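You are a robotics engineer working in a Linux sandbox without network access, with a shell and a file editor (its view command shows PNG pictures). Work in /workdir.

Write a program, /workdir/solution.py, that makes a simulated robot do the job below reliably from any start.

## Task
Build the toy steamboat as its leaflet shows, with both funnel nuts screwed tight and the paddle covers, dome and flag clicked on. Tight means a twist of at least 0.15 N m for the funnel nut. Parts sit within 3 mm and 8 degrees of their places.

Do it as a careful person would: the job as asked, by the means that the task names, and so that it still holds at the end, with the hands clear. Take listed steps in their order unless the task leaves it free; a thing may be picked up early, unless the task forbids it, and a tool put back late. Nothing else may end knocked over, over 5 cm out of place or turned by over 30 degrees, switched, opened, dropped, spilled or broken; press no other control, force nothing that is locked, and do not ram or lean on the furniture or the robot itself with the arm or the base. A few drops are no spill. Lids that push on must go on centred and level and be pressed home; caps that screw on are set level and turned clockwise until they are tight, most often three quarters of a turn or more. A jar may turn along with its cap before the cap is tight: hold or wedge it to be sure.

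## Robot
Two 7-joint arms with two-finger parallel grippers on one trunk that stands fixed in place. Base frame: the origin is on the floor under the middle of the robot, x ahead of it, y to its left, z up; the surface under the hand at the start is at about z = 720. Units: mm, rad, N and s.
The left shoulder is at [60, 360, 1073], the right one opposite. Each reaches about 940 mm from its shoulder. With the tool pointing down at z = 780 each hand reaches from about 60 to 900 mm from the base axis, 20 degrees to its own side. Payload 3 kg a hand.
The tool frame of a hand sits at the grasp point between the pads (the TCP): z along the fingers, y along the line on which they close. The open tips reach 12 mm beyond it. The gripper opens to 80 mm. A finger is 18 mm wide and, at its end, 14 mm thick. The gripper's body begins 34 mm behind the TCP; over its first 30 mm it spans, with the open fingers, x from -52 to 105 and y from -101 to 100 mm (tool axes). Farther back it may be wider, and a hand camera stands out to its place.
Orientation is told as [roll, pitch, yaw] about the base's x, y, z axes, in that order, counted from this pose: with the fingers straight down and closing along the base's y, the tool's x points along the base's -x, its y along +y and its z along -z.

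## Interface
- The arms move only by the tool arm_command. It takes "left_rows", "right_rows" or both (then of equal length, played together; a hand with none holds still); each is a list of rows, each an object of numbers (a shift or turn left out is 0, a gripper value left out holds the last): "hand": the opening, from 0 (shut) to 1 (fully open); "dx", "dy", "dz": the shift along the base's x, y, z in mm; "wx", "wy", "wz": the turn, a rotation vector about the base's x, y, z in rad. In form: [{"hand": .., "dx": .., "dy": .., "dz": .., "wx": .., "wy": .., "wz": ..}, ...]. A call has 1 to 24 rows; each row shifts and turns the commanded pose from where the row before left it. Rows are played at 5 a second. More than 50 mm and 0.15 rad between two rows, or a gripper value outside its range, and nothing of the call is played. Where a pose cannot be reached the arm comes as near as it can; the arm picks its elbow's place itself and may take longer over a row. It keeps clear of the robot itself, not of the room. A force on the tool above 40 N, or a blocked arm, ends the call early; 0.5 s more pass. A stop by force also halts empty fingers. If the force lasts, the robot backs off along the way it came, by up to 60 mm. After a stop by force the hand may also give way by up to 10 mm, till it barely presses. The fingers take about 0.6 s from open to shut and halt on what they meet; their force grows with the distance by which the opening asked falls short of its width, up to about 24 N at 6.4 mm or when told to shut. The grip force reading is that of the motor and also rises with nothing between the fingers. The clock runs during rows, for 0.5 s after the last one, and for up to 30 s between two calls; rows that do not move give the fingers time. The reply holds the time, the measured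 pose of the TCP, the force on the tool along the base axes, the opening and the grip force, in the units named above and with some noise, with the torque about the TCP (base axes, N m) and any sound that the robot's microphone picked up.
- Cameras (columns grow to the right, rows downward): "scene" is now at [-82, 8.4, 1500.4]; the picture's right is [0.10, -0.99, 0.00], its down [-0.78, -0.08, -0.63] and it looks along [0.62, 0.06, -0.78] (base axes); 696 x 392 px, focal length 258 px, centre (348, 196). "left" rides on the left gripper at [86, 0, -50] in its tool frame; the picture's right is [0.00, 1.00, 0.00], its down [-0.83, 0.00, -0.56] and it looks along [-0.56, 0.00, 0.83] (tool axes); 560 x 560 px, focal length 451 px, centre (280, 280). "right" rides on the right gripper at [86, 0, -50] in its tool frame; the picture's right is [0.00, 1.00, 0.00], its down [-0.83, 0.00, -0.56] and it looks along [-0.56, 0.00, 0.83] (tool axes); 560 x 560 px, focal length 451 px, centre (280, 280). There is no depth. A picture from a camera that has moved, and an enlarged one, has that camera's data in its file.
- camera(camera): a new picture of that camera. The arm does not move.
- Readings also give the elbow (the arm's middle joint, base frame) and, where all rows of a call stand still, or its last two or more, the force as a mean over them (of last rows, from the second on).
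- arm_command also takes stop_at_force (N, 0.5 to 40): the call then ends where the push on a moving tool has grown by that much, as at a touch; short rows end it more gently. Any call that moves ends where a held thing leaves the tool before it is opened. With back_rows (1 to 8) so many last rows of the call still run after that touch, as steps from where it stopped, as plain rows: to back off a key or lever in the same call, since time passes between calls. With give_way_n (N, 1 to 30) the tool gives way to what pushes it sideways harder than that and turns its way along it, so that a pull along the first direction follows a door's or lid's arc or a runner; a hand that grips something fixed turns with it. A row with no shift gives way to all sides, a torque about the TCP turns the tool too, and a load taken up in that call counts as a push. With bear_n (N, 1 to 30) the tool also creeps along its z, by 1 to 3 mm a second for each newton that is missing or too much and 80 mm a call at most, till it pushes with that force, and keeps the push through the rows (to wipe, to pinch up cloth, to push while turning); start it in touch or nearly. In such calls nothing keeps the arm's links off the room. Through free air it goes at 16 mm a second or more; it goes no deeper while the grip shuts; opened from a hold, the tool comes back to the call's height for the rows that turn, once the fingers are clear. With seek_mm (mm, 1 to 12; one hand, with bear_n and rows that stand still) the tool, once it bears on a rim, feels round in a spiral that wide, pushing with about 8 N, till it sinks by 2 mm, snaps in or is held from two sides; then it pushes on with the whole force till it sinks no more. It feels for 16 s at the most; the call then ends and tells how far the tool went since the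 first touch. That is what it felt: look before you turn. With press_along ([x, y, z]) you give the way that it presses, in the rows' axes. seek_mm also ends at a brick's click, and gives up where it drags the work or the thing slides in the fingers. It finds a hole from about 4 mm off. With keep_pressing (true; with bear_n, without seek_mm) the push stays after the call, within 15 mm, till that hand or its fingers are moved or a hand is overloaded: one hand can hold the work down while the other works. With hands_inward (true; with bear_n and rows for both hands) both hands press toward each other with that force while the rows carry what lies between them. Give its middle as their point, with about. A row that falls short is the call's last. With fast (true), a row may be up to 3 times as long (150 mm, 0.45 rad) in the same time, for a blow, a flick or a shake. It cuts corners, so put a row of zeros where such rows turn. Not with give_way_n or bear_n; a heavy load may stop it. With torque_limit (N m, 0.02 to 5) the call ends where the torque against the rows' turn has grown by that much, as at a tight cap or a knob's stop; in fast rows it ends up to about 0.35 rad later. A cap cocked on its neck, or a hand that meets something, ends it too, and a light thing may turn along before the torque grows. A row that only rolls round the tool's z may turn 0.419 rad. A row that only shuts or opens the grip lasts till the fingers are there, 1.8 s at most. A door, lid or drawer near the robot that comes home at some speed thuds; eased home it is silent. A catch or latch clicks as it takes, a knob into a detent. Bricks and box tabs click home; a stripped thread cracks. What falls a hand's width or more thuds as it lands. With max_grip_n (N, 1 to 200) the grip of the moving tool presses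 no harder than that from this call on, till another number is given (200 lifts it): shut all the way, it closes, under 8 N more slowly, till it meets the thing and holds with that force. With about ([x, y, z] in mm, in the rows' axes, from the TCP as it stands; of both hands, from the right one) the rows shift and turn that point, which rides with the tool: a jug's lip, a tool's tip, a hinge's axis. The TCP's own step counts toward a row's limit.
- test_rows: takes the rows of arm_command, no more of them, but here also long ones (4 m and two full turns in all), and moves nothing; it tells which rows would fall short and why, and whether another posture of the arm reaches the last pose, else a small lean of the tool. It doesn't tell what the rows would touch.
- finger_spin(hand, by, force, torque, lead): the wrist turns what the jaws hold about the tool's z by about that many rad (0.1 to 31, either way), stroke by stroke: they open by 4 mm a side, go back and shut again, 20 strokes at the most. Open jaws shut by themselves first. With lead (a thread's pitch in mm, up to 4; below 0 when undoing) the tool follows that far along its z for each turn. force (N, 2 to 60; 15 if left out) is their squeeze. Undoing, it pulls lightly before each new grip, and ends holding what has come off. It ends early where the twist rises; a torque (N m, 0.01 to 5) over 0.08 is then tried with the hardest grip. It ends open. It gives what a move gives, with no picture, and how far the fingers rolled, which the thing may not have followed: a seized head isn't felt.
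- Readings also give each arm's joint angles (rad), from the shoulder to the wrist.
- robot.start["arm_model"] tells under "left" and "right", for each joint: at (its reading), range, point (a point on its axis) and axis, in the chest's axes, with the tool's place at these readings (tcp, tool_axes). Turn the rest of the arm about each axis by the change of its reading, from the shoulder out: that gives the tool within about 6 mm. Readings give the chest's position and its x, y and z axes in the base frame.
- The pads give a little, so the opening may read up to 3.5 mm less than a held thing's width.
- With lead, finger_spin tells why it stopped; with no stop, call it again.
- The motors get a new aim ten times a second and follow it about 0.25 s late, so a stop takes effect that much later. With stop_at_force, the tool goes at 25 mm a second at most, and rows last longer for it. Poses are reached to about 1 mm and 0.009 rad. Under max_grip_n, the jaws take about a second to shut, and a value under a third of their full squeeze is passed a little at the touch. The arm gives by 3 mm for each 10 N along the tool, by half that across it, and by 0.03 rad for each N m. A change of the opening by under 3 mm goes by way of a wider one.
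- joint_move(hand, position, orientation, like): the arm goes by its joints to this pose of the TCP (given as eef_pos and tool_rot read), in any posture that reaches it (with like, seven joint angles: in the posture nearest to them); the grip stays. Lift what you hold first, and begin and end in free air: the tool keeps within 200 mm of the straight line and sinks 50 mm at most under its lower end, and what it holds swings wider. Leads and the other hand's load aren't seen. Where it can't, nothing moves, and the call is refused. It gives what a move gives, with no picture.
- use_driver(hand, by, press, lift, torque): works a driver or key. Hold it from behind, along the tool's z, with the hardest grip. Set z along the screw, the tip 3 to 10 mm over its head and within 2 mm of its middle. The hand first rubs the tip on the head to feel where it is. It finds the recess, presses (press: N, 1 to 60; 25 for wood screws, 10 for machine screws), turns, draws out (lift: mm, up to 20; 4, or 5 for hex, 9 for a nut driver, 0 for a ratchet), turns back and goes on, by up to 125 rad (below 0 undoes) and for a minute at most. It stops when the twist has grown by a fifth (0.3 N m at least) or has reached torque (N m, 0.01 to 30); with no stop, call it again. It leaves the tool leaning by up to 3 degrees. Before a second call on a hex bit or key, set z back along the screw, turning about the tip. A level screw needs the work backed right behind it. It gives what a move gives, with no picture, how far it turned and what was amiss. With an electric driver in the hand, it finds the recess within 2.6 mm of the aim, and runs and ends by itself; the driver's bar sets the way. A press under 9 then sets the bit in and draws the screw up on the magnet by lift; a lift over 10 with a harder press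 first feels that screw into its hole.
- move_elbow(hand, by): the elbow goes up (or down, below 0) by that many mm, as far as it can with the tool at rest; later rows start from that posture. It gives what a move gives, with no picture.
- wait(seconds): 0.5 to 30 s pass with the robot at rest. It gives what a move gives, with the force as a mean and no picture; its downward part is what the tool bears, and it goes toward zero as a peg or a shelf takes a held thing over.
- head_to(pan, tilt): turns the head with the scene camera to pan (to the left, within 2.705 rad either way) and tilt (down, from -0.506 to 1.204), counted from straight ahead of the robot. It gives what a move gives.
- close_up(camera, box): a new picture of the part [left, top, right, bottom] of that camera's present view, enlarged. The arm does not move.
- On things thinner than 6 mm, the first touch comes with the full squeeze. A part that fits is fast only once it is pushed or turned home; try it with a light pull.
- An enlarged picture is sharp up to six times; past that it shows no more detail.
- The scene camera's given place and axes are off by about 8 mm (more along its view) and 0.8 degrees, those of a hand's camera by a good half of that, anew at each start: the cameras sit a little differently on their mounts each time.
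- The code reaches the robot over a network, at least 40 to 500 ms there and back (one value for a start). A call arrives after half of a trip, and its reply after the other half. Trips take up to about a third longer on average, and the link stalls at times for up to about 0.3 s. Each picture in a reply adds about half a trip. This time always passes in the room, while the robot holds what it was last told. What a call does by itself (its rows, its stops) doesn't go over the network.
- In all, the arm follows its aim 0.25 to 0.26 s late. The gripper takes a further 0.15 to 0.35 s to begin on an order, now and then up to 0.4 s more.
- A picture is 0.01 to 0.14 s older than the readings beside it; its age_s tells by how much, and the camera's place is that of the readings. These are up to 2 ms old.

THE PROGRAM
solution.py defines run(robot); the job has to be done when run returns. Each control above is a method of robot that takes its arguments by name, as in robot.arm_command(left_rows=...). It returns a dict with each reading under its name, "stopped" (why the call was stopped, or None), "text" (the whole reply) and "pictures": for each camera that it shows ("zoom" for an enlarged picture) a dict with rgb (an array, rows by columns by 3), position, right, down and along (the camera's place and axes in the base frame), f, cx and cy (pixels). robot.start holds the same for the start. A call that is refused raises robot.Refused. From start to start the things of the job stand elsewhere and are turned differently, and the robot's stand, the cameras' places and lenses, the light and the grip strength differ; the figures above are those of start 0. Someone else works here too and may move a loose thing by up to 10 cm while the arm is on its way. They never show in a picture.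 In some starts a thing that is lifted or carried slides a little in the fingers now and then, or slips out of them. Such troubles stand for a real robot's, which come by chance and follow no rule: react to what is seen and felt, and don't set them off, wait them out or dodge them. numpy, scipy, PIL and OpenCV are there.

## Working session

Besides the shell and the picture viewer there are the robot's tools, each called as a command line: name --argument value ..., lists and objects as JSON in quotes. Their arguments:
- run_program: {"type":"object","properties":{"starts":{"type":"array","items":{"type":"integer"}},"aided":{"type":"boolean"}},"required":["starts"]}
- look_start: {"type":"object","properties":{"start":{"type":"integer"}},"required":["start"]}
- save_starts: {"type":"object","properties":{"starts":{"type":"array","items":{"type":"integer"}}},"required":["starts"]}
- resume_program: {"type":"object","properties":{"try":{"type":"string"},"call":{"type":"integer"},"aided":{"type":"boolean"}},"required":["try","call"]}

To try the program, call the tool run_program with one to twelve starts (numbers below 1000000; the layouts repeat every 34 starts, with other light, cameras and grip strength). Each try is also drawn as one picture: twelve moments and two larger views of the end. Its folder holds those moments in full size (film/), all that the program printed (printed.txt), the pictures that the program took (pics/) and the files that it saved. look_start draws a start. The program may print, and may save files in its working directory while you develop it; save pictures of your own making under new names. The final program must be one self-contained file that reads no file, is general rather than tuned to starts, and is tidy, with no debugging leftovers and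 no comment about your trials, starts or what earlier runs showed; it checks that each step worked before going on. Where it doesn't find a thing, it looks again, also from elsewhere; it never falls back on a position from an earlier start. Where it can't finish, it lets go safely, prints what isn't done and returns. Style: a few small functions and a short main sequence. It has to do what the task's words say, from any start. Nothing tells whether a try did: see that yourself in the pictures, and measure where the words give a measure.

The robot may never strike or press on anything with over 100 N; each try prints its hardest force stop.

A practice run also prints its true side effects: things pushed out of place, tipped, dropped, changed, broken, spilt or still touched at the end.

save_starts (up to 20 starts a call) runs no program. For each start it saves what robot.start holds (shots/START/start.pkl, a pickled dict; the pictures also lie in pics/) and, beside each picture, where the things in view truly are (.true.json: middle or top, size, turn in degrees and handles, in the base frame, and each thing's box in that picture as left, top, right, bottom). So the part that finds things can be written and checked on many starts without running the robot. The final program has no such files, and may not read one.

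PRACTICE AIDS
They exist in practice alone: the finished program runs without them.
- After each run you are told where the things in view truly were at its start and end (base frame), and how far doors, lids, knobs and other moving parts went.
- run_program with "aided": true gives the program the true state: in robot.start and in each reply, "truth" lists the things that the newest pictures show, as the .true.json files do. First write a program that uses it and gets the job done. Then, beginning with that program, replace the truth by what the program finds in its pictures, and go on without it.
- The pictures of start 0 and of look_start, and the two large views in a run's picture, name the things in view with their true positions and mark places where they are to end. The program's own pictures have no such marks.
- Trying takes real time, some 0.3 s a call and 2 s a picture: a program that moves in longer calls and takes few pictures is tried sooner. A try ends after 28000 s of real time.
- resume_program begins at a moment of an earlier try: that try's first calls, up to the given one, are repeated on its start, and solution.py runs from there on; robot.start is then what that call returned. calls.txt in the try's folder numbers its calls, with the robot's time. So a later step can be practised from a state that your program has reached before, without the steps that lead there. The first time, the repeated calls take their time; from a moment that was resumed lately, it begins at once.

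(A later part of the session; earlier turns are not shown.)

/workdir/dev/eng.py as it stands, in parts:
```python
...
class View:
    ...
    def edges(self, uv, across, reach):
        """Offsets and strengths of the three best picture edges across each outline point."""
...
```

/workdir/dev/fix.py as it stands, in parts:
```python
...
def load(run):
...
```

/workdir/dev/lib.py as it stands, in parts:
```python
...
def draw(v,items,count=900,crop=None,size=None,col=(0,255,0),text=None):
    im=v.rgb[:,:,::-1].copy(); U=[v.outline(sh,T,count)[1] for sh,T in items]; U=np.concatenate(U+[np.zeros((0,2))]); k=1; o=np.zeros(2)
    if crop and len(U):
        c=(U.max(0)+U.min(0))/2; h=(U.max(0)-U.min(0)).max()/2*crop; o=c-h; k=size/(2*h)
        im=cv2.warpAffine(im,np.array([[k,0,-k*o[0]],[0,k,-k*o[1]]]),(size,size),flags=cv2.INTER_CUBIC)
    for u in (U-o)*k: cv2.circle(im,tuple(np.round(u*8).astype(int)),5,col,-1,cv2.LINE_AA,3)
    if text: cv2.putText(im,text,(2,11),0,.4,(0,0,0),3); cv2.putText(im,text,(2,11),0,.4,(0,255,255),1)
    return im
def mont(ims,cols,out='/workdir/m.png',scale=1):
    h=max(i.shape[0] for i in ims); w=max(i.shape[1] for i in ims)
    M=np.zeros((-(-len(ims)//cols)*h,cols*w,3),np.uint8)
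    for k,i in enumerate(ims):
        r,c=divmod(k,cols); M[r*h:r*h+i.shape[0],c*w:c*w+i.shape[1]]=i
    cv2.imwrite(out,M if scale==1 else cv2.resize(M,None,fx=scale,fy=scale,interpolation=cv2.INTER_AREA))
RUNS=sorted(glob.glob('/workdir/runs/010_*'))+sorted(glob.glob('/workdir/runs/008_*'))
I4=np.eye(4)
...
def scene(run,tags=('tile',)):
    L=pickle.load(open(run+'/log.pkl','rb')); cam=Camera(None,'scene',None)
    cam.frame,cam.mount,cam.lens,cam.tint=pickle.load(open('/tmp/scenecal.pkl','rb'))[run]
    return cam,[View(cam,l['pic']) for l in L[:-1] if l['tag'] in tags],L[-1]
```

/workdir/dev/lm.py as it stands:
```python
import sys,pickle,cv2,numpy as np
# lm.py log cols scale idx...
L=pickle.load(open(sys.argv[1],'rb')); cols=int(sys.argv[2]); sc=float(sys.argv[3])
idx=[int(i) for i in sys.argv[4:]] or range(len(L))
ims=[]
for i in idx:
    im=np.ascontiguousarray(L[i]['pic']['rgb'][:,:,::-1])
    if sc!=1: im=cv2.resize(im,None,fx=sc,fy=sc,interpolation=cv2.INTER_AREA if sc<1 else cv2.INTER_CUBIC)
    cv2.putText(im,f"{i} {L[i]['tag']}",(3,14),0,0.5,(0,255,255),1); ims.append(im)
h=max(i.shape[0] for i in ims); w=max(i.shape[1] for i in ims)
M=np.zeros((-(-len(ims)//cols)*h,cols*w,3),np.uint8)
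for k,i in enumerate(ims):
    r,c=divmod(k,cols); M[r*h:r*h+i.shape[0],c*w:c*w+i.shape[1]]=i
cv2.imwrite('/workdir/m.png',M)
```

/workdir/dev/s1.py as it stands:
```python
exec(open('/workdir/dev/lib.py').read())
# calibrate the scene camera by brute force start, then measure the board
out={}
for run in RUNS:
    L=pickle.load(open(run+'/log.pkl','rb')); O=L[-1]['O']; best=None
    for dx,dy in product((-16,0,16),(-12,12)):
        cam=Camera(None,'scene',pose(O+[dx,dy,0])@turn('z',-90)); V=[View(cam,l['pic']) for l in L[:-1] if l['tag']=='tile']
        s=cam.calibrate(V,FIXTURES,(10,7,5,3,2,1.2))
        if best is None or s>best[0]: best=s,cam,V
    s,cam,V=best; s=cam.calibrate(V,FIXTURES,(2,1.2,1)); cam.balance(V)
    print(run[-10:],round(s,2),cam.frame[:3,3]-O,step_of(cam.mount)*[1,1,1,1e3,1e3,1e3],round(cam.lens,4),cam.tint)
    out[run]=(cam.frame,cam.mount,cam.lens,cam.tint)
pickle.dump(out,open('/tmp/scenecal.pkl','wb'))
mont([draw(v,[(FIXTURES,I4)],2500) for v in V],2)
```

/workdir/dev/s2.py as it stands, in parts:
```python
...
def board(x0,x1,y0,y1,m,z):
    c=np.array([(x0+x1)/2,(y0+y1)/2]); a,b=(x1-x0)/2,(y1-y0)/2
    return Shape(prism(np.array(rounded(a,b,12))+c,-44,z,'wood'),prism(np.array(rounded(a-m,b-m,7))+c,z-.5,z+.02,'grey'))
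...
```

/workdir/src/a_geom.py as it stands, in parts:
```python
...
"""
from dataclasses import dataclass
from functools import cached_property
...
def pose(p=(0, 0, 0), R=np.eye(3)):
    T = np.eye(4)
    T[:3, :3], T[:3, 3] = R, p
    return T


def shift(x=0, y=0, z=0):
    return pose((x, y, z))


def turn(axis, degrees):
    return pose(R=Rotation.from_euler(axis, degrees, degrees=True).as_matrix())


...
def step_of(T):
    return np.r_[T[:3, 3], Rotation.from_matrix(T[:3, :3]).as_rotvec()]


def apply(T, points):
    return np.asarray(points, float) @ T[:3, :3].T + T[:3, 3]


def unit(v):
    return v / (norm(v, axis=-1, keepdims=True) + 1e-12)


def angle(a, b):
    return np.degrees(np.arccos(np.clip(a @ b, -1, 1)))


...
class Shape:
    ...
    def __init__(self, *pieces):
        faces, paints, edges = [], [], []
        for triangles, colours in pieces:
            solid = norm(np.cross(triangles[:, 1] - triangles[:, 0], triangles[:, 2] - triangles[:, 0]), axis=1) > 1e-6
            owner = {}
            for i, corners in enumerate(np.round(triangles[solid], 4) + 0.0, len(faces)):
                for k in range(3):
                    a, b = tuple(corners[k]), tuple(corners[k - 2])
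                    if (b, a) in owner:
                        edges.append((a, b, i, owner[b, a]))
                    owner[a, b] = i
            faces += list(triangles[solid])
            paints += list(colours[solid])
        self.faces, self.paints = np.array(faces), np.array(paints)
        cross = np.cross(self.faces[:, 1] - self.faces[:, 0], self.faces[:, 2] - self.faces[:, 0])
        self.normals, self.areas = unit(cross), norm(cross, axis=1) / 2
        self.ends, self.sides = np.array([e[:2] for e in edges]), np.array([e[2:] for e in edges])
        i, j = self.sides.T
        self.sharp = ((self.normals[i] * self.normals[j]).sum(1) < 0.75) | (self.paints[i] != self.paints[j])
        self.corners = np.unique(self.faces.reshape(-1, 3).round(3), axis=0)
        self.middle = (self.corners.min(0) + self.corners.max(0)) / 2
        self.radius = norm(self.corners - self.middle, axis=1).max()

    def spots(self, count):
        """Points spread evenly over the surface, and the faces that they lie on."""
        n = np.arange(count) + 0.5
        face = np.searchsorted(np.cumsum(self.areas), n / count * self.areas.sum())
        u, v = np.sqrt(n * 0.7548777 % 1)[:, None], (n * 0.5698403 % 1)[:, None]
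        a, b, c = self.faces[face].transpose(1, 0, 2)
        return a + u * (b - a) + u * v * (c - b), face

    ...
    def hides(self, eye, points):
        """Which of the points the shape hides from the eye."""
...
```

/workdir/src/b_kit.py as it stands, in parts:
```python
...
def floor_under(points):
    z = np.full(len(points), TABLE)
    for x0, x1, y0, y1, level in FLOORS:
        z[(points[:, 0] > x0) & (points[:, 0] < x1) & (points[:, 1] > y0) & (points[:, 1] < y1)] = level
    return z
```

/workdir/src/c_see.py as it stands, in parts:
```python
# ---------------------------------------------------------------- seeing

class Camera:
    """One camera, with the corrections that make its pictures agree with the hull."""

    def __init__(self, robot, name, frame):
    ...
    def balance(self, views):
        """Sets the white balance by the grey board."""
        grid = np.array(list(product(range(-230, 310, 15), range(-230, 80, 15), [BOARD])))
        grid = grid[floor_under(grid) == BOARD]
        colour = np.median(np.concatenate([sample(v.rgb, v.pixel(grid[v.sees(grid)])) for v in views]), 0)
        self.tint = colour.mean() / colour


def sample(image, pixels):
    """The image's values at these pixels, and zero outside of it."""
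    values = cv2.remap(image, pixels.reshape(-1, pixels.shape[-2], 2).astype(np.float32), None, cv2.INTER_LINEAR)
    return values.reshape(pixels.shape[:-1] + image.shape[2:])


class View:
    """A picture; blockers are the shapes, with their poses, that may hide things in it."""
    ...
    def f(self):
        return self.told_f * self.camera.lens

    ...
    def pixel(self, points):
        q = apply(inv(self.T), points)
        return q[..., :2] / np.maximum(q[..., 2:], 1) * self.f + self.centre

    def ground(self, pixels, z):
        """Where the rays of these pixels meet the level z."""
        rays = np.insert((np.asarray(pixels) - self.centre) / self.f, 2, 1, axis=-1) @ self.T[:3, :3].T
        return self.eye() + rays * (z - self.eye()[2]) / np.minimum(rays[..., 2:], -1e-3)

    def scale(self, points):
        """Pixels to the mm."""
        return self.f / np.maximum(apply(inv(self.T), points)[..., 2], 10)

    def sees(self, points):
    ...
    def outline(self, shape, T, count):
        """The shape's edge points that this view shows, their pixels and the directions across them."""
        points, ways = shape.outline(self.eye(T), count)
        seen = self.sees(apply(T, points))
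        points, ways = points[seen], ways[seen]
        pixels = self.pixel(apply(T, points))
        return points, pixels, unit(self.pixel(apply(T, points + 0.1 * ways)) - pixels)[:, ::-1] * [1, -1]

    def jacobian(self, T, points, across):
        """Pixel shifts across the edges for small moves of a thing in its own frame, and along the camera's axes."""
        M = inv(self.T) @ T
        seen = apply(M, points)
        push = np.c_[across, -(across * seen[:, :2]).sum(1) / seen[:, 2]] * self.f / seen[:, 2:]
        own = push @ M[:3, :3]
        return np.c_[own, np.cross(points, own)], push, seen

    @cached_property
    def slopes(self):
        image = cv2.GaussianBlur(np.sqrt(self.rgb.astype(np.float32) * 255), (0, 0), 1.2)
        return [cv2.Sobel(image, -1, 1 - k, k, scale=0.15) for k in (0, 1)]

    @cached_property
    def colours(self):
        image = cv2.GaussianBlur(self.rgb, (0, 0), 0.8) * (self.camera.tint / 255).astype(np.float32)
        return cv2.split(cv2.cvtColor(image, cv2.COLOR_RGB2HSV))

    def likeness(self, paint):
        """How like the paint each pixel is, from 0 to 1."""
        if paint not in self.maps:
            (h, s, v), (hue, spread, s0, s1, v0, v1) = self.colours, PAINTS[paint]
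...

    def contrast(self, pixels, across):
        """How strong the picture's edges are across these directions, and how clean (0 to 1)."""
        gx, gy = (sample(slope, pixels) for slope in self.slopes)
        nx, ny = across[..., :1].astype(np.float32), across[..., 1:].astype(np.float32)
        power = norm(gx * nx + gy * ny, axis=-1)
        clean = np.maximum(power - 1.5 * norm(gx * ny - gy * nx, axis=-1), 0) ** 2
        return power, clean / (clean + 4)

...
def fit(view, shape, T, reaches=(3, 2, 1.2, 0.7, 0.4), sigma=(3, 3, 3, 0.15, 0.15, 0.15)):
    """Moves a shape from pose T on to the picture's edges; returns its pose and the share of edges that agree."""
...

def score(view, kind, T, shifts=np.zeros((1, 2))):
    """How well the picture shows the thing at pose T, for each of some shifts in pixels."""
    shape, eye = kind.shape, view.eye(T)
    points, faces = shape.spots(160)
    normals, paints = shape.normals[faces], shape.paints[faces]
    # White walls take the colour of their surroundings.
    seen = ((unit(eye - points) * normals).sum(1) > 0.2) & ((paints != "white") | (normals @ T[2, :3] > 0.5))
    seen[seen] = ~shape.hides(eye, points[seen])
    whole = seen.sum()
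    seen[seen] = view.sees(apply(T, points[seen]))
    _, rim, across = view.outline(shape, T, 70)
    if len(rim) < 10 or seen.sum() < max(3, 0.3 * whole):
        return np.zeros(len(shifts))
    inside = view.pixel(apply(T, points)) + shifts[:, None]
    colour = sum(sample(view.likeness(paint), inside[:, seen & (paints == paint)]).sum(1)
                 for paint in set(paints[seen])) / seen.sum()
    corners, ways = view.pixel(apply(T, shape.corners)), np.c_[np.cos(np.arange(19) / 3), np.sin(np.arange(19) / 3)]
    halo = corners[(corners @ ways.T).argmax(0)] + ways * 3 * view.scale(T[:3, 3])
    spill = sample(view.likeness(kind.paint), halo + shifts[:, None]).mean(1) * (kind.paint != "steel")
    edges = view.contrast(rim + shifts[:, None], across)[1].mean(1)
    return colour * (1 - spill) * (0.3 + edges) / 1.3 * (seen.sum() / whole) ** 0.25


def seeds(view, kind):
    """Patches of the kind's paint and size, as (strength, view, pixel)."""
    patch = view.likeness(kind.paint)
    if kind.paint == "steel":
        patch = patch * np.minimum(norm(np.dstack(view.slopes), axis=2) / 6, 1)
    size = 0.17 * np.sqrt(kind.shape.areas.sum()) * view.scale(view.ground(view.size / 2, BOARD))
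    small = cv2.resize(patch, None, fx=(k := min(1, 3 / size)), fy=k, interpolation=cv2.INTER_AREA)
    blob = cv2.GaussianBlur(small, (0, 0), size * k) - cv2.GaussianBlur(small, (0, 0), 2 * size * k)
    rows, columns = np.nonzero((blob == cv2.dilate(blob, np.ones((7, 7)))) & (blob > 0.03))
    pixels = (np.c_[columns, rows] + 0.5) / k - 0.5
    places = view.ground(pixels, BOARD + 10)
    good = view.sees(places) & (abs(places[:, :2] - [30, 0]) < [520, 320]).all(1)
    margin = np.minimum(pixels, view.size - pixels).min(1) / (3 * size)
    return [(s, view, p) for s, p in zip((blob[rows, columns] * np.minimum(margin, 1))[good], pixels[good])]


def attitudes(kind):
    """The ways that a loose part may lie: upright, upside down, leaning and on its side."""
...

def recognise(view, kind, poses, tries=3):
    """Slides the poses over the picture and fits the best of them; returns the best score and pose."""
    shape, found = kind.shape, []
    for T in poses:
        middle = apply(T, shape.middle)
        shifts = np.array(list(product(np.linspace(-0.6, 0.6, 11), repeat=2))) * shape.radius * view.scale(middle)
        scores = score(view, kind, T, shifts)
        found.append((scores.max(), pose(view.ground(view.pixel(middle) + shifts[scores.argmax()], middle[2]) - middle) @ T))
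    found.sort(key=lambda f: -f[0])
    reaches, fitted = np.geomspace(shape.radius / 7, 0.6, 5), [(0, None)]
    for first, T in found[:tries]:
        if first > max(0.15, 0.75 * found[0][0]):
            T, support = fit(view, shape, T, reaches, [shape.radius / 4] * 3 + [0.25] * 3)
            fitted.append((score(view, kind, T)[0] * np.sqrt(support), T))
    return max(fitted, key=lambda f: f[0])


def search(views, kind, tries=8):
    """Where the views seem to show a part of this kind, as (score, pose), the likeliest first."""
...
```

View /workdir/m.png

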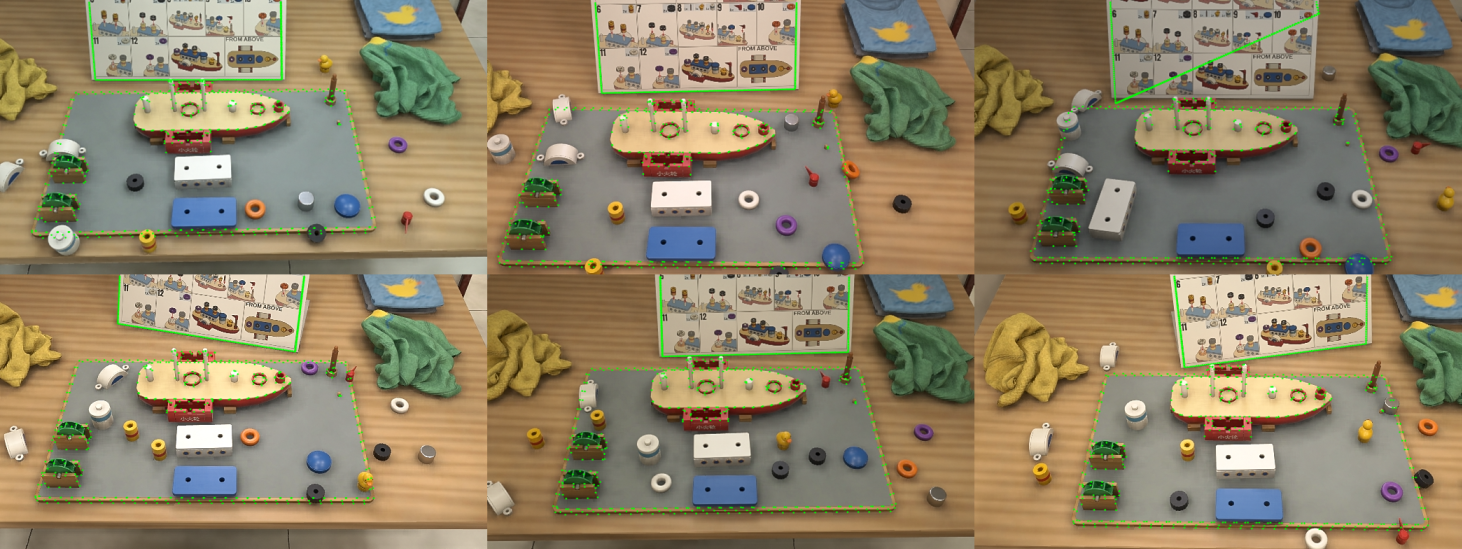

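```bash
cd /workdir && cat > dev/s4.py <<'E'
exec(open('/workdir/dev/lib.py').read())
def boardv(v):
    g=np.array(list(product(range(-230, 310, 10), range(-230, 80, 10), [BOARD]))); g=g[floor_under(g)==BOARD]; g=g[v.sees(g)]
    return np.median(sample(v.rgb,v.pixel(g)).max(1))/255 if len(g)>20 else np.nan
for run in RUNS:
    cam,V,info=scene(run,('wide','hull','tile'))
    print(run[-7:],np.array([boardv(v) for v in V]),'med',np.array([np.median(v.rgb.max(2))/255 for v in V]))
    if '008' in run:
        L=pickle.load(open(run+'/log.pkl','rb'))
        cam=Camera(None,'x',pose(info['O'])@turn('z',-90)); V=[View(cam,l['pic']) for l in L[5:13]]
        print('   hand',np.array([boardv(v) for v in V]),'med',np.array([np.median(v.rgb.max(2))/255 for v in V]))
E
export OMP_NUM_THREADS=1; python dev/s4.py
```

```text
start34 [0.62 0.57 0.55 0.56 0.58 0.58 0.62 0.62] med [0.61 0.61 0.61 0.59 0.58 0.67 0.69 0.64]
start35 [0.6  0.54 0.52 0.53 0.54 0.54 0.54 0.53] med [0.61 0.58 0.64 0.62 0.54 0.69 0.64 0.54]
start36 [0.45 0.43 0.39 0.41 0.44 0.43 0.45 0.45] med [0.48 0.45 0.51 0.48 0.44 0.51 0.51 0.46]
start37 [0.63 0.6  0.58 0.58 0.6  0.6  0.62 0.62] med [0.67 0.66 0.69 0.69 0.59 0.73 0.73 0.64]
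start38 [0.48 0.46 0.45 0.45 0.46 0.46 0.48 0.47] med [0.55 0.51 0.56 0.55 0.47 0.58 0.55 0.48]
start39 [0.64 0.6  0.58 0.58 0.6  0.6  0.62 0.6 ] med [0.68 0.64 0.69 0.69 0.6  0.71 0.69 0.62]
start41 [0.53 0.5  0.48 0.49 0.49 0.5  0.52 0.5 ] med [0.58 0.55 0.6  0.58 0.49 0.61 0.58 0.53]
start42 [0.56 0.53 0.5  0.52 0.52 0.54 0.55 0.56] med [0.59 0.58 0.66 0.59 0.52 0.68 0.59 0.56]
start43 [0.58 0.56 0.53 0.51 0.55 0.54 0.56 0.56] med [0.6  0.58 0.62 0.61 0.55 0.64 0.64 0.57]
start45 [0.62 0.6  0.58 0.59 0.61 0.61 0.64 0.63] med [0.64 0.64 0.65 0.63 0.61 0.74 0.72 0.65]
start10 [0.57 0.56 0.56 0.53 0.54] med [0.64 0.63 0.62 0.67 0.61]
   hand [0.49 0.43 0.5  0.47 0.58 0.6  0.48 0.51] med [0.51 0.46 0.56 0.53 0.62 0.62 0.53 0.68]
start14 [0.56 0.58 0.55 0.53 0.52] med [0.55 0.58 0.57 0.55 0.55]
   hand [0.51 0.56 0.51 0.44 0.49 0.53 0.46 0.45] med [0.53 0.58 0.55 0.52 0.53 0.53 0.49 0.58]
start19 [0.68 0.69 0.66 0.65 0.66] med [0.75 0.72 0.76 0.76 0.75]
   hand [0.59 0.46 0.49 0.54 0.65 0.67 0.6  0.55] med [0.62 0.53 0.58 0.68 0.7  0.67 0.67 0.67]
_start6 [0.54 0.55 0.53 0.55 0.55] med [0.6  0.57 0.6  0.56 0.59]
   hand [0.5  0.49 0.48 0.49 1.   1.   1.   1.  ] med [0.55 0.52 0.56 0.57 1.   1.   1.   1.  ]
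```

```bash
cd /workdir && python dev/lm.py runs/008_start6/log.pkl 4 0.6 9 10 11 12; python - <<'E'
import cv2,numpy as np
for c in ('scene','left','right'):
    print(c,[int(np.median(cv2.imread(f'/workdir/shots/{s}/pics/000_{c}.png').max(2))) for s in range(20)])
E
```

```text
scene [172, 168, 152, 159, 168, 158, 148, 136, 137, 144, 162, 179, 150, 162, 140, 160, 146, 144, 179, 198]
left [162, 172, 165, 160, 158, 141, 255, 117, 132, 136, 157, 185, 147, 94, 156, 123, 143, 174, 160, 165]
right [144, 165, 143, 143, 170, 155, 143, 152, 151, 126, 149, 160, 147, 151, 137, 141, 145, 150, 81, 164]
```

View /workdir/m.png

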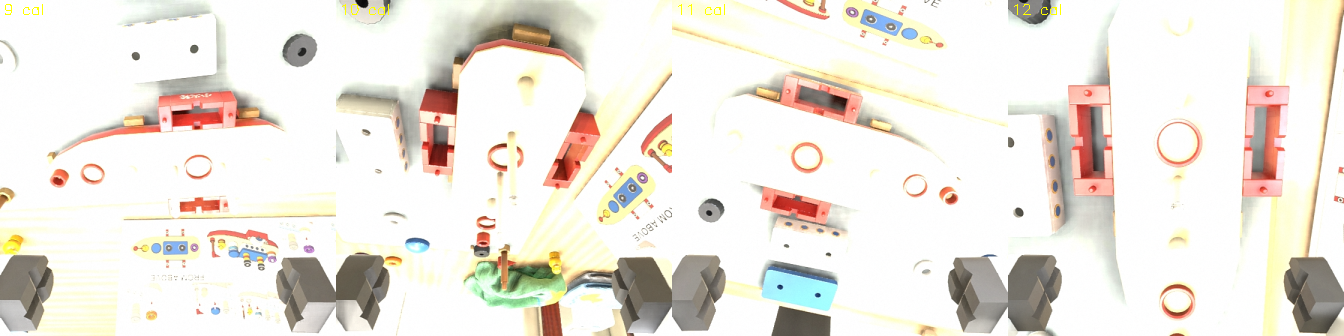

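```bash
cd /workdir
python - <<'E'
s=open('/workdir/src/c_see.py').read()
s=s.replace('''"""Sets the white balance by the grey board."""''','''"""Sets the white balance and the gain by the grey board."""''').replace("self.tint = colour.mean() / colour","self.tint = 135 / colour")
s=s.replace("def recognise(view, kind, poses, tries=3):","def recognise(view, kind, poses, loose=(1, 1, 1, 1, 1, 1), tries=3):")
s=s.replace("[shape.radius / 4] * 3 + [0.25] * 3)","np.repeat([shape.radius / 4, 0.25], 3) * loose)")
open('/workdir/src/c_see.py','w').write(s)
E
cat > dev/s5.py <<'E'
exec(open('/workdir/dev/lib.py').read())
names={'ballast weight':'ballast','steamboat cabin':'cabin','cabin roof':'roof','steamboat funnel':'funnel','steamboat wheelhouse':'wheelhouse','steamboat mast':'mast','duck captain':'duck'}
def one(run):
    t0=time.time(); cam,V,info=scene(run); cam.balance(V); O=info['O']; ims=[]; out=run[-7:]
    v=(scene(run,('hull',))[1] or V[1:2])[0]; v.camera=cam
    sl,TL=recognise(v,LEAFLET,[shift(x,140,TABLE)@turn('z',a) for a in range(-24,25,4) for x in (-20,80)],(1,1,.01,.01,.01,1))
    out+=f' leaf {sl:.2f} {step_of(TL)[[0,1,2,5]]}'
    known=[(HULL.shape,I4),(LEAFLET.shape,TL)]
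    for v in V: v.blockers=known
    for kind in SEARCH_ORDER:
        n=2 if kind in (WHEEL,COVER,FUNNEL,NUT) else 1
        F=search(V,kind); keep=[]
        for s,T in F:
            if all(norm(apply(T,kind.shape.middle)-apply(U,kind.shape.middle))>kind.shape.radius for _,U in keep): keep.append((s,T))
        out+=f' | {kind.name.split()[-1 if "buoy" not in kind.name else 0][:5]} '+' '.join('%.2f'%s for s,_ in keep[:n])+' (%s)'%' '.join('%.2f'%s for s,_ in keep[n:n+1])
        for s,T in keep[:n]:
            m=apply(T,kind.shape.middle); tr=[np.array(t['centre'])-O for t in info['truth'] if names.get(t['name'],t['name'])==kind.name]
            e=min([norm(m-[-c[1],c[0],c[2]]) for c in tr] or [0])
            if e>6 and not(kind is COVER and e>40): out+=' E%.0f'%e
            v=max(V,key=lambda v:np.minimum(v.pixel(m),v.size-v.pixel(m)).min())
            ims.append(draw(v,[(kind.shape,T)],60,1.4,86,text='%.2f %d'%(s,angle(T[:3,2],UP))))
        known+=[(kind.shape,T) for s,T in keep[:n]]
    print(out,'%.0fs'%(time.time()-t0),flush=True)
    return ims+[np.zeros((86,86,3),np.uint8)]*(19-len(ims))
if __name__=='__main__':
    from multiprocessing import Pool
    R=[RUNS[int(a)] for a in sys.argv[1:]] or RUNS
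    mont(sum(Pool(2).map(one,R,1),[]),19)
E
export OMP_NUM_THREADS=1; time python dev/s5.py
```

```text
start35 leaf 0.52 [ 47.25 152.96 -43.91   0.04] | cabin 0.72 (0.38) | roof 0.49 (0.12) E37 | wheel 0.67 (0.22) | cover 0.62 0.34 (0.32) | wheel 0.32 0.28 (0.19) | dome 0.75 () | funne 0.68 0.67 (0.27) | duck 0.71 (0.37) | nut 0.72 0.69 (0.27) E7 | orang 0.67 (0.32) | white 0.74 (0.38) | purpl 0.81 () | flag 0.66 (0.20) | mast 0.39 (0.18) | balla 0.58 (0.42) E204 78s
start34 leaf 0.44 [-13.58 136.69 -44.06  -0.02] | cabin 0.67 (0.23) | roof 0.57 (0.18) | wheel 0.69 (0.17) | cover 0.65 0.59 (0.29) | wheel 0.28 0.23 (0.17) E9 | dome 0.77 () | funne 0.70 0.65 (0.31) | duck 0.66 (0.15) | nut 0.64 0.50 (0.20) | orang 0.75 (0.31) | white 0.68 (0.45) E7 | purpl 0.70 () E9 | flag 0.63 (0.24) | mast 0.49 (0.12) | balla 0.75 (0.56) E6 83s
start36 leaf 0.51 [ 35.87 125.88 -43.92   0.  ] | cabin 0.76 (0.13) | roof 0.65 (0.09) | wheel 0.61 (0.17) | cover 0.67 0.58 (0.27) | wheel 0.27 0.26 (0.16) | dome 0.74 (0.11) | funne 0.65 0.59 (0.26) | duck 0.68 (0.36) E6 | nut 0.68 0.54 (0.19) E7 | orang 0.80 (0.37) E7 | white 0.70 (0.42) | purpl 0.69 () E7 | flag 0.62 (0.22) | mast 0.46 (0.19) E8 | balla 0.61 (0.44) E335 79s
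start37 leaf 0.43 [ 16.44 175.6  -44.04  -0.22] | cabin 0.72 (0.36) | roof 0.62 (0.09) | wheel 0.67 (0.18) | cover 0.69 0.59 (0.27) E10 | wheel 0.28 0.26 (0.14) E23 | dome 0.80 (0.12) | funne 0.69 0.63 (0.33) | duck 0.55 (0.16) | nut 0.77 0.60 (0.19) E7 | orang 0.67 (0.37) | white 0.59 (0.39) | purpl 0.78 () | flag 0.67 (0.27) | mast 0.46 (0.22) E6 | balla 0.56 (0.46) E117 76s
start39 leaf 0.47 [109.34 158.71 -43.76   0.19] | cabin 0.78 (0.35) | roof 0.59 (0.08) | wheel 0.68 (0.24) | cover 0.67 0.65 (0.25) | wheel 0.31 0.28 (0.16) E11 | dome 0.72 () | funne 0.69 0.54 (0.34) | duck 0.71 (0.15) E9 | nut 0.73 0.67 (0.21) E7 | orang 0.82 (0.35) | white 0.72 (0.37) | purpl 0.78 () E10 | flag 0.70 (0.30) | mast 0.37 (0.23) | balla 0.58 (0.51) E10 78s
start38 leaf 0.47 [105.06 142.91 -43.92   0.03] | cabin 0.44 (0.44) E9 | roof 0.60 (0.10) | wheel 0.66 (0.24) | cover 0.66 0.63 (0.33) E7 | wheel 0.28 0.26 (0.17) E11 | dome 0.77 (0.14) | funne 0.68 0.67 (0.32) | duck 0.56 (0.14) | nut 0.74 0.63 (0.22) | orang 0.82 (0.36) | white 0.72 (0.40) | purpl 0.65 () | flag 0.66 (0.27) | mast 0.42 (0.17) E9 | balla 0.56 (0.46) E471 83s
start41 leaf 0.51 [-39.25 162.19 -44.04  -0.14] | cabin 0.25 (0.18) E67 | roof 0.57 (0.14) E23 | wheel 0.67 (0.19) | cover 0.74 0.35 (0.26) E9 | wheel 0.31 0.30 (0.16) | dome 0.74 () | funne 0.71 0.67 (0.28) | duck 0.71 (0.16) | nut 0.78 0.58 (0.20) E7 | orang 0.80 (0.38) E8 | white 0.37 (0.35) E373 | purpl 0.72 () E10 | flag 0.64 (0.21) | mast 0.37 (0.29) | balla 0.45 (0.45) E457 69s
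start42 leaf 0.55 [ -8.93 148.83 -44.05   0.06] | cabin 0.71 (0.26) E8 | roof 0.57 (0.10) | wheel 0.66 (0.18) | cover 0.67 0.62 (0.20) | wheel 0.35 0.26 (0.18) | dome 0.82 () | funne 0.70 0.69 (0.33) | duck 0.68 (0.42) | nut 0.72 0.71 (0.21) E7 | orang 0.85 (0.33) | white 0.36 (0.29) E663 | purpl 0.60 () | flag 0.68 (0.27) | mast 0.41 (0.26) | balla 0.75 (0.56) 77s
start43 leaf 0.39 [117.98 134.46 -43.98   0.06] | cabin 0.72 (0.51) | roof 0.60 (0.13) | wheel 0.65 (0.18) | cover 0.65 0.44 (0.23) E31 | wheel 0.27 0.27 (0.18) E11 | dome 0.76 () | funne 0.73 0.69 (0.29) | duck 0.57 (0.36) E7 | nut 0.70 0.51 (0.19) | orang 0.81 (0.32) | white 0.43 (0.41) E509 | purpl 0.67 () | flag 0.73 (0.29) | mast 0.50 (0.12) E8 | balla 0.72 (0.55) 79s
start45 leaf 0.47 [-67.92 147.91 -44.09  -0.02] | cabin 0.71 (0.14) | roof 0.62 (0.13) | wheel 0.67 (0.19) | cover 0.64 0.55 (0.38) E6 | wheel 0.29 0.28 (0.17) | dome 0.78 () | funne 0.71 0.54 (0.26) | duck 0.71 (0.16) E7 | nut 0.79 0.21 (0.15) E216 | orang 0.81 (0.33) | white 0.70 (0.43) | purpl 0.72 () E9 | flag 0.72 (0.22) | mast 0.48 (0.28) E7 | balla 0.53 (0.45) E272 78s
start19 leaf 0.10 [  3.52 147.77 -44.     0.25] | cabin 0.73 (0.25) | roof 0.55 (0.13) | wheel 0.69 (0.21) | cover 0.71 0.64 (0.29) | wheel 0.30 0.28 (0.17) E10 | dome 0.81 (0.22) | funne 0.65 0.46 (0.16) | duck 0.64 (0.16) E6 | nut 0.62 0.61 (0.33) | orang 0.70 (0.44) E8 | white 0.70 (0.39) E8 | purpl 0.72 () E8 | flag 0.62 (0.25) | mast 0.42 (0.21) | balla 0.54 (0.39) E91 81s
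_start6 leaf 0.43 [-79.14 141.88 -44.    -0.05] | cabin 0.72 (0.23) | roof 0.59 (0.12) E37 | wheel 0.67 (0.21) | cover 0.69 0.64 (0.37) E6 | wheel 0.35 0.30 (0.17) E6 E7 | dome 0.81 (0.16) | funne 0.69 0.68 (0.25) | duck 0.64 (0.18) | nut 0.68 0.46 (0.19) E8 | orang 0.82 (0.47) E7 | white 0.71 (0.36) | purpl 0.65 () | flag 0.68 (0.26) | mast 0.39 (0.21) | balla 0.55 (0.44) 85smultiprocessing.pool.RemoteTraceback: 
"""
Traceback (most recent call last):
  File "/workdir/dev/s5.py", line 7, in one
    out+=f' leaf {sl:.2f} {step_of(TL)[[0,1,2,5]]}'
                           ~~~~~~~^^^^
  File "<string>", line 41, in step_of
TypeError: 'NoneType' object is not subscriptable
"""

The above exception was the direct cause of the following exception:

Traceback (most recent call last):
  File "/workdir/dev/s5.py", line 28, in <module>
    mont(sum(Pool(2).map(one,R,1),[]),19)
             ~~~~~~~~~~~^^^^^^^^^
TypeError: 'NoneType' object is not subscriptable

real	8m0.613s
user	15m26.219s
sys	0m3.314s
```

View /workdir/m.png

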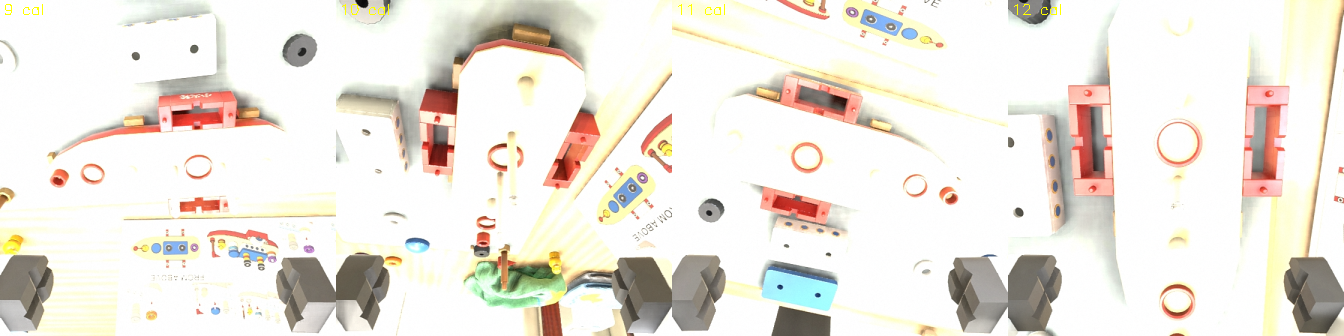

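```bash
cd /workdir && python - <<'E'
s=open('src/a_geom.py').read()
s=s.replace('''    @cached_property
    def cloud(self):''','''    @cached_property
    def probes(self):
        return self.spots(160)

    @cached_property
    def cloud(self):''')
s=s.replace('''def angle(a, b):''','''def cross(a, b):
    return a[..., [1, 2, 0]] * b[..., [2, 0, 1]] - a[..., [2, 0, 1]] * b[..., [1, 2, 0]]


def angle(a, b):''')
s=s.replace("cross = np.cross(self.faces[:, 1] - self.faces[:, 0], self.faces[:, 2] - self.faces[:, 0])\n        self.normals, self.areas = unit(cross), norm(cross, axis=1) / 2","spans = np.cross(self.faces[:, 1] - self.faces[:, 0], self.faces[:, 2] - self.faces[:, 0])\n        self.normals, self.areas = unit(spans), norm(spans, axis=1) / 2")
s=s.replace('''def cross(a, b):
    return a[..., [1, 2, 0]] * b[..., [2, 0, 1]] - a[..., [2, 0, 1]] * b[..., [1, 2, 0]]


''','')
open('src/a_geom.py','w').write(s)
s=open('src/c_see.py').read()
a=s.index('def score(')
s=s[:a]+'''def score(view, kind, T, shifts=np.zeros((1, 2))):
    """How well the picture shows the thing at pose T, for each of some shifts in pixels."""
    shape, eye = kind.shape, view.eye(T)
    points, faces = shape.probes
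    normals, paints = shape.normals[faces], shape.paints[faces]
    # White walls take the colour of their surroundings.
    seen = ((unit(eye - points) * normals).sum(1) > 0.2) & ((paints != "white") | (normals @ T[2, :3] > 0.5))
    seen[seen] = ~shape.hides(eye, points[seen])
    whole = seen.sum()
    seen[seen] = view.sees(apply(T, points[seen]))
    _, rim, across = view.outline(shape, T, 70)
    if len(rim) < 10 or seen.sum() < max(3, 0.3 * whole):
        return np.zeros(len(shifts))
    inside = view.pixel(apply(T, points)) + shifts[:, None]
    colour = sum(sample(view.likeness(paint), inside[:, seen & (paints == paint)]).sum(1)
                 for paint in set(paints[seen])) / seen.sum()
    corners, ways = view.pixel(apply(T, shape.corners)), np.c_[np.cos(np.arange(19) / 3), np.sin(np.arange(19) / 3)]
    halo = corners[(corners @ ways.T).argmax(0)] + ways * 3 * view.scale(T[:3, 3])
    edges = view.contrast(rim + shifts[:, None], across)[1].mean(1)
    spill = 1 - edges if kind.paint == "steel" else sample(view.likeness(kind.paint), halo + shifts[:, None]).mean(1)
    return colour * (1 - spill) * (0.3 + edges) / 1.3 * (seen.sum() / whole) ** 0.25


def seeds(view, kind):
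    """Unexplained patches of the kind's paint and size, as (strength, view, pixel)."""
    patch = view.likeness(kind.paint) * view.unexplained()
    if kind.paint == "steel":
        patch = patch * np.clip(norm(np.dstack(view.slopes), axis=2) / 3 - 0.5, 0, 1)
    size = 0.17 * np.sqrt(kind.shape.areas.sum()) * view.scale(view.ground(view.size / 2, BOARD))
    k = min(1, 3 / size)
    small = cv2.resize(patch, None, fx=k, fy=k, interpolation=cv2.INTER_AREA)
    blob = cv2.GaussianBlur(small, (0, 0), size * k) - cv2.GaussianBlur(small, (0, 0), 2 * size * k)
    rows, columns = np.nonzero((blob == cv2.dilate(blob, np.ones((7, 7)))) & (blob > 0.02))
    pixels = (np.c_[columns, rows] + 0.5) / k - 0.5
    on_table = (abs(view.ground(pixels, BOARD)[:, :2] - [30, 20]) < [540, 315]).all(1)
    margin = np.minimum(np.minimum(pixels, view.size - pixels).min(1) / (4 * size), 1)
    return [(s, view, p) for s, p in zip((blob[rows, columns] * margin)[on_table], pixels[on_table])]


def attitudes(kind):
    """The ways that a loose part may lie: first the level ones, then leaning, on its side and upside down."""
    spins = range(0, 360 // kind.spins, 30) if kind.spins else [0]
    rolls = range(0, 360 // kind.spins, 45) if kind.spins else [0]
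    others = [turn("zxz", (roll, 25, way)) for roll in rolls for way in range(0, 360, 90)]
    others += [turn("zxz", (roll, 90, way)) for roll in rolls for way in range(0, 360 >> kind.flips, 30)]
    others += [turn("xz", (180, spin)) for spin in spins if not kind.flips]
    return [turn("z", spin) for spin in spins], others


def rest(view, shape, attitude, pixel):
    """The pose of a shape that stands on the floor with its middle at the pixel."""
    R = attitude[:3, :3]
    corners = (shape.corners - shape.middle) @ R.T
    foot = corners[corners[:, 2] < corners[:, 2].min() + 3].mean(0)
    for level in sorted({TABLE, *(floor[4] for floor in FLOORS)}, reverse=True):
        middle = view.ground(pixel, level - corners[:, 2].min())
        if floor_under((middle + foot)[None])[0] >= level:
            return pose(middle - R @ shape.middle, R)


def recognise(view, kind, poses, loose=(1, 1, 1, 1, 1, 1)):
    """Slides the poses over the picture and fits the best of them; returns the best score and pose."""
    shape, found, bare = kind.shape, [], copy(view)
    bare.blockers = []
    for T in poses:
        middle = apply(T, shape.middle)
        shifts = np.array(list(product(np.linspace(-0.6, 0.6, 11), repeat=2))) * shape.radius * view.scale(middle)
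        scores = score(bare, kind, T, shifts)
        place = view.ground(view.pixel(middle) + shifts[scores.argmax()], middle[2])
        found.append((scores.max(), pose(place - middle) @ T))
    found.sort(key=lambda f: -f[0])
    reaches, fitted = np.geomspace(shape.radius / 7, 0.6, 5), [(0, poses[0])]
    for first, T in found[:4]:
        if first > max(0.1, 0.7 * found[0][0]):
            T, support = fit(view, shape, T, reaches, np.repeat([min(shape.radius / 4, 30), 0.25], 3) * loose)
            fitted.append((score(view, kind, T)[0] * np.sqrt(support), T))
    return max(fitted, key=lambda f: f[0])


def search(views, kind, count):
    """The likeliest places of so many parts of this kind in the views, as (score, pose)."""
    patches = sorted((seed for view in views for seed in seeds(view, kind)), key=lambda seed: -seed[0])
    shape, tried, found = kind.shape, [], []
    for strength, view, pixel in patches:
        place = view.ground(pixel, BOARD + 10)
        sure = [apply(T, shape.middle) for s, T in found if s > SURE]
        if len(sure) == count or len(tried) == 8 or strength < patches[0][0] / 5:
            break
        if all(norm(place - p) > 12 for p in tried) and all(norm(place - p) > shape.radius for p in sure):
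            tried.append(place)
            best = 0, None
            for group in attitudes(kind):
                if best[0] < SURE + 0.1:
                    best = max(recognise(view, kind, [rest(view, shape, A, pixel) for A in group]), best, key=lambda f: f[0])
            middle = apply(best[1], shape.middle)
            # From afar, the floor tells the distance better than the size does.
            found.append((best[0], rest(view, shape, best[1], view.pixel(middle)) if view.scale(middle) < 2 else best[1]))
    apart = []
    for s, T in sorted(found, key=lambda f: -f[0]):
        if all(norm(apply(T, shape.middle) - apply(U, shape.middle)) > 0.7 * shape.radius for _, U in apart):
            apart.append((s, T))
    return apart[:count]


'''
s=s.replace('''    def contrast(self''','''    def unexplained(self):
        """A mask of the pixels that show no blocker, but for the floors among them."""
        mask = np.ones(self.size[::-1], np.uint8)
        for shape, T in self.blockers:
            faces = apply(T, shape.faces)
            pixels = np.round(self.pixel(faces)).astype(np.int32)
            for i in np.argsort(faces[:, :, 2].min(1)):
                cv2.fillConvexPoly(mask, pixels[i], int(shape.paints[i] in ("grey", "deck")))
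        return cv2.erode(mask, np.ones((7, 7)))

    def contrast(self''')
s=s.replace('''# ---------------------------------------------------------------- seeing
''','''# ---------------------------------------------------------------- seeing

SURE, LIKELY = 0.52, 0.25  # scores of a sighting

''')
open('src/c_see.py','w').write(s)
s=open('src/a_geom.py').read().replace("from dataclasses","from copy import copy\nfrom dataclasses"); open('src/a_geom.py','w').write(s)
s=open('dev/s5.py').read()
s=s.replace("known=[(HULL.shape,I4),","known=[(FIXTURES,I4),")
s=s.replace('''F=search(V,kind); keep=[]
        for s,T in F:
            if all(norm(apply(T,kind.shape.middle)-apply(U,kind.shape.middle))>kind.shape.radius for _,U in keep): keep.append((s,T))''','keep=search(V,kind,n)')
s=s.replace("""+' (%s)'%' '.join('%.2f'%s for s,_ in keep[n:n+1])""","")
s=s.replace("v=(scene(run,('hull',))[1] or V[1:2])[0]","v=(scene(run,('hull',))[1] or scene(run,('wide',))[1])[0]")
s=s.replace("(1,1,.01,.01,.01,1)","(2,2,.01,.01,.01,1)").replace("(19-len","(18-len").replace(",19)",",18)")
open('dev/s5.py','w').write(s)
E
export OMP_NUM_THREADS=1; time python dev/s5.py
```

```text
start35 leaf 0.52 [ 47.25 153.03 -43.98   0.04] | cabin 0.80 | roof 0.49 E18 | wheel 0.67 | cover 0.78 0.69 | wheel 0.59 0.54 | dome 0.69 | funne 0.68 0.68 | duck 0.71 | nut 0.69 0.66 | orang 0.65 | white 0.74 | purpl 0.81 | flag 0.64 | mast 0.50 | balla 0.59 17s
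start34 leaf 0.44 [-13.58 136.65 -44.02  -0.02] | cabin 0.68 | roof 0.55 E10 | wheel 0.68 | cover 0.69 0.65 | wheel 0.50 0.46 | dome 0.74 | funne 0.70 0.65 | duck 0.66 | nut 0.63 0.51 | orang 0.75 | white 0.68 | purpl 0.67 | flag 0.63 | mast 0.52 | balla 0.70 22s
start36 leaf 0.51 [ 35.87 125.94 -43.98   0.  ] | cabin 0.78 | roof 0.63 E9 | wheel 0.61 | cover 0.67 0.58 | wheel 0.49 0.40 | dome 0.74 | funne 0.65 0.62 | duck 0.69 | nut 0.67 0.54 | orang 0.79 | white 0.70 | purpl 0.66 | flag 0.69 | mast 0.43 | balla 0.25 23s
start37 leaf 0.43 [ 16.44 175.57 -44.01  -0.22] | cabin 0.85 | roof 0.56 E7 | wheel 0.67 | cover 0.69 0.69 | wheel 0.55 0.54 | dome 0.75 | funne 0.71 0.64 | duck 0.56 | nut 0.77 0.60 | orang 0.67 | white 0.59 | purpl 0.78 | flag 0.66 | mast 0.50 | balla 0.15 E494 27s
start38 leaf 0.47 [105.07 142.97 -43.98   0.03] | cabin 0.81 | roof 0.59 E13 | wheel 0.66 | cover 0.71 0.63 | wheel 0.51 0.40 | dome 0.72 | funne 0.71 0.68 | duck 0.53 | nut 0.74 0.63 | orang 0.82 | white 0.72 | purpl 0.65 | flag 0.66 | mast 0.36 E7 | balla 0.15 E254 21s
start39 leaf 0.47 [109.33 158.88 -43.94   0.19] | cabin 0.83 | roof 0.59 E10 | wheel 0.68 | cover 0.67 0.65 | wheel 0.60 0.48 | dome 0.63 | funne 0.69 0.53 | duck 0.67 | nut 0.72 0.68 | orang 0.82 | white 0.72 | purpl 0.76 | flag 0.66 | mast 0.50 | balla 0.44 18s
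start42 leaf 0.55 [ -8.92 148.81 -44.02   0.07] | cabin 0.83 | roof 0.82 | wheel 0.65 | cover 0.76 0.67 | wheel 0.54 0.52 | dome 0.78 | funne 0.70 0.70 | duck 0.68 | nut 0.71 0.69 | orang 0.85 | white 0.72 | purpl 0.62 | flag 0.67 | mast 0.36 | balla 0.69 15s
start41 leaf 0.51 [-39.25 162.18 -44.01  -0.14] | cabin 0.85 | roof 0.59 E8 | wheel 0.67 | cover 0.80 0.76 | wheel 0.56 0.54 | dome 0.74 | funne 0.72 0.66 | duck 0.65 | nut 0.77 0.59 | orang 0.79 | white 0.69 | purpl 0.68 | flag 0.66 | mast 0.44 | balla 0.15 E139 21s
start43 leaf 0.39 [117.98 134.48 -43.99   0.06] | cabin 0.83 | roof 0.60 E13 | wheel 0.65 | cover 0.80 0.65 | wheel 0.54 0.53 | dome 0.71 | funne 0.73 0.67 | duck 0.58 | nut 0.70 0.53 | orang 0.81 | white 0.65 | purpl 0.67 | flag 0.66 | mast 0.52 | balla 0.64 15s
start45 leaf 0.47 [-67.92 147.84 -44.02  -0.02] | cabin 0.71 | roof 0.62 | wheel 0.67 | cover 0.67 0.66 | wheel 0.58 0.51 | dome 0.64 | funne 0.71 0.54 | duck 0.71 | nut 0.79 0.21 E216 | orang 0.81 | white 0.70 | purpl 0.70 | flag 0.72 | mast 0.51 | balla 0.17 E199 22s
start10 leaf 0.30 [ 82.59 144.74 -43.9   -0.07] | cabin 0.82 | roof 0.82 | wheel 0.62 | cover 0.73 0.60 | wheel 0.42 0.42 | dome 0.78 | funne 0.68 0.65 | duck 0.67 | nut 0.69 0.52 | orang 0.78 | white 0.75 | purpl 0.67 | flag 0.64 | mast 0.31 E9 | balla 0.48 22s
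start14 leaf 0.31 [-22.9  144.94 -43.9    0.06] | cabin 0.82 | roof 0.56 E20 | wheel 0.66 | cover 0.77 0.69 | wheel 0.55 0.47 | dome 0.69 | funne 0.67 0.66 | duck 0.54 E14 | nut 0.78 0.76 | orang 0.39 E9 | white 0.74 | purpl 0.77 | flag 0.68 | mast 0.25 E340 | balla 0.20 E292 21s
start19 leaf 0.32 [104.54 176.34 -43.9    0.21] | cabin 0.79 | roof 0.59 | wheel 0.71 | cover 0.67 0.62 | wheel 0.54 0.54 | dome 0.78 | funne 0.65 0.47 | duck 0.64 E8 | nut 0.62 0.61 | orang 0.66 | white 0.69 | purpl 0.75 | flag 0.62 | mast 0.47 | balla 0.21 E169 26s
_start6 leaf 0.39 [-87.12 146.18 -43.93  -0.04] | cabin 0.83 | roof 0.65 E15 | wheel 0.67 | cover 0.75 0.70 | wheel 0.57 0.51 | dome 0.78 | funne 0.69 0.68 | duck 0.64 | nut 0.67 0.47 | orang 0.81 | white 0.71 | purpl 0.65 | flag 0.66 | mast 0.48 | balla 0.39 21s
real	2m27.560s
user	4m40.275s
sys	0m2.980s
```

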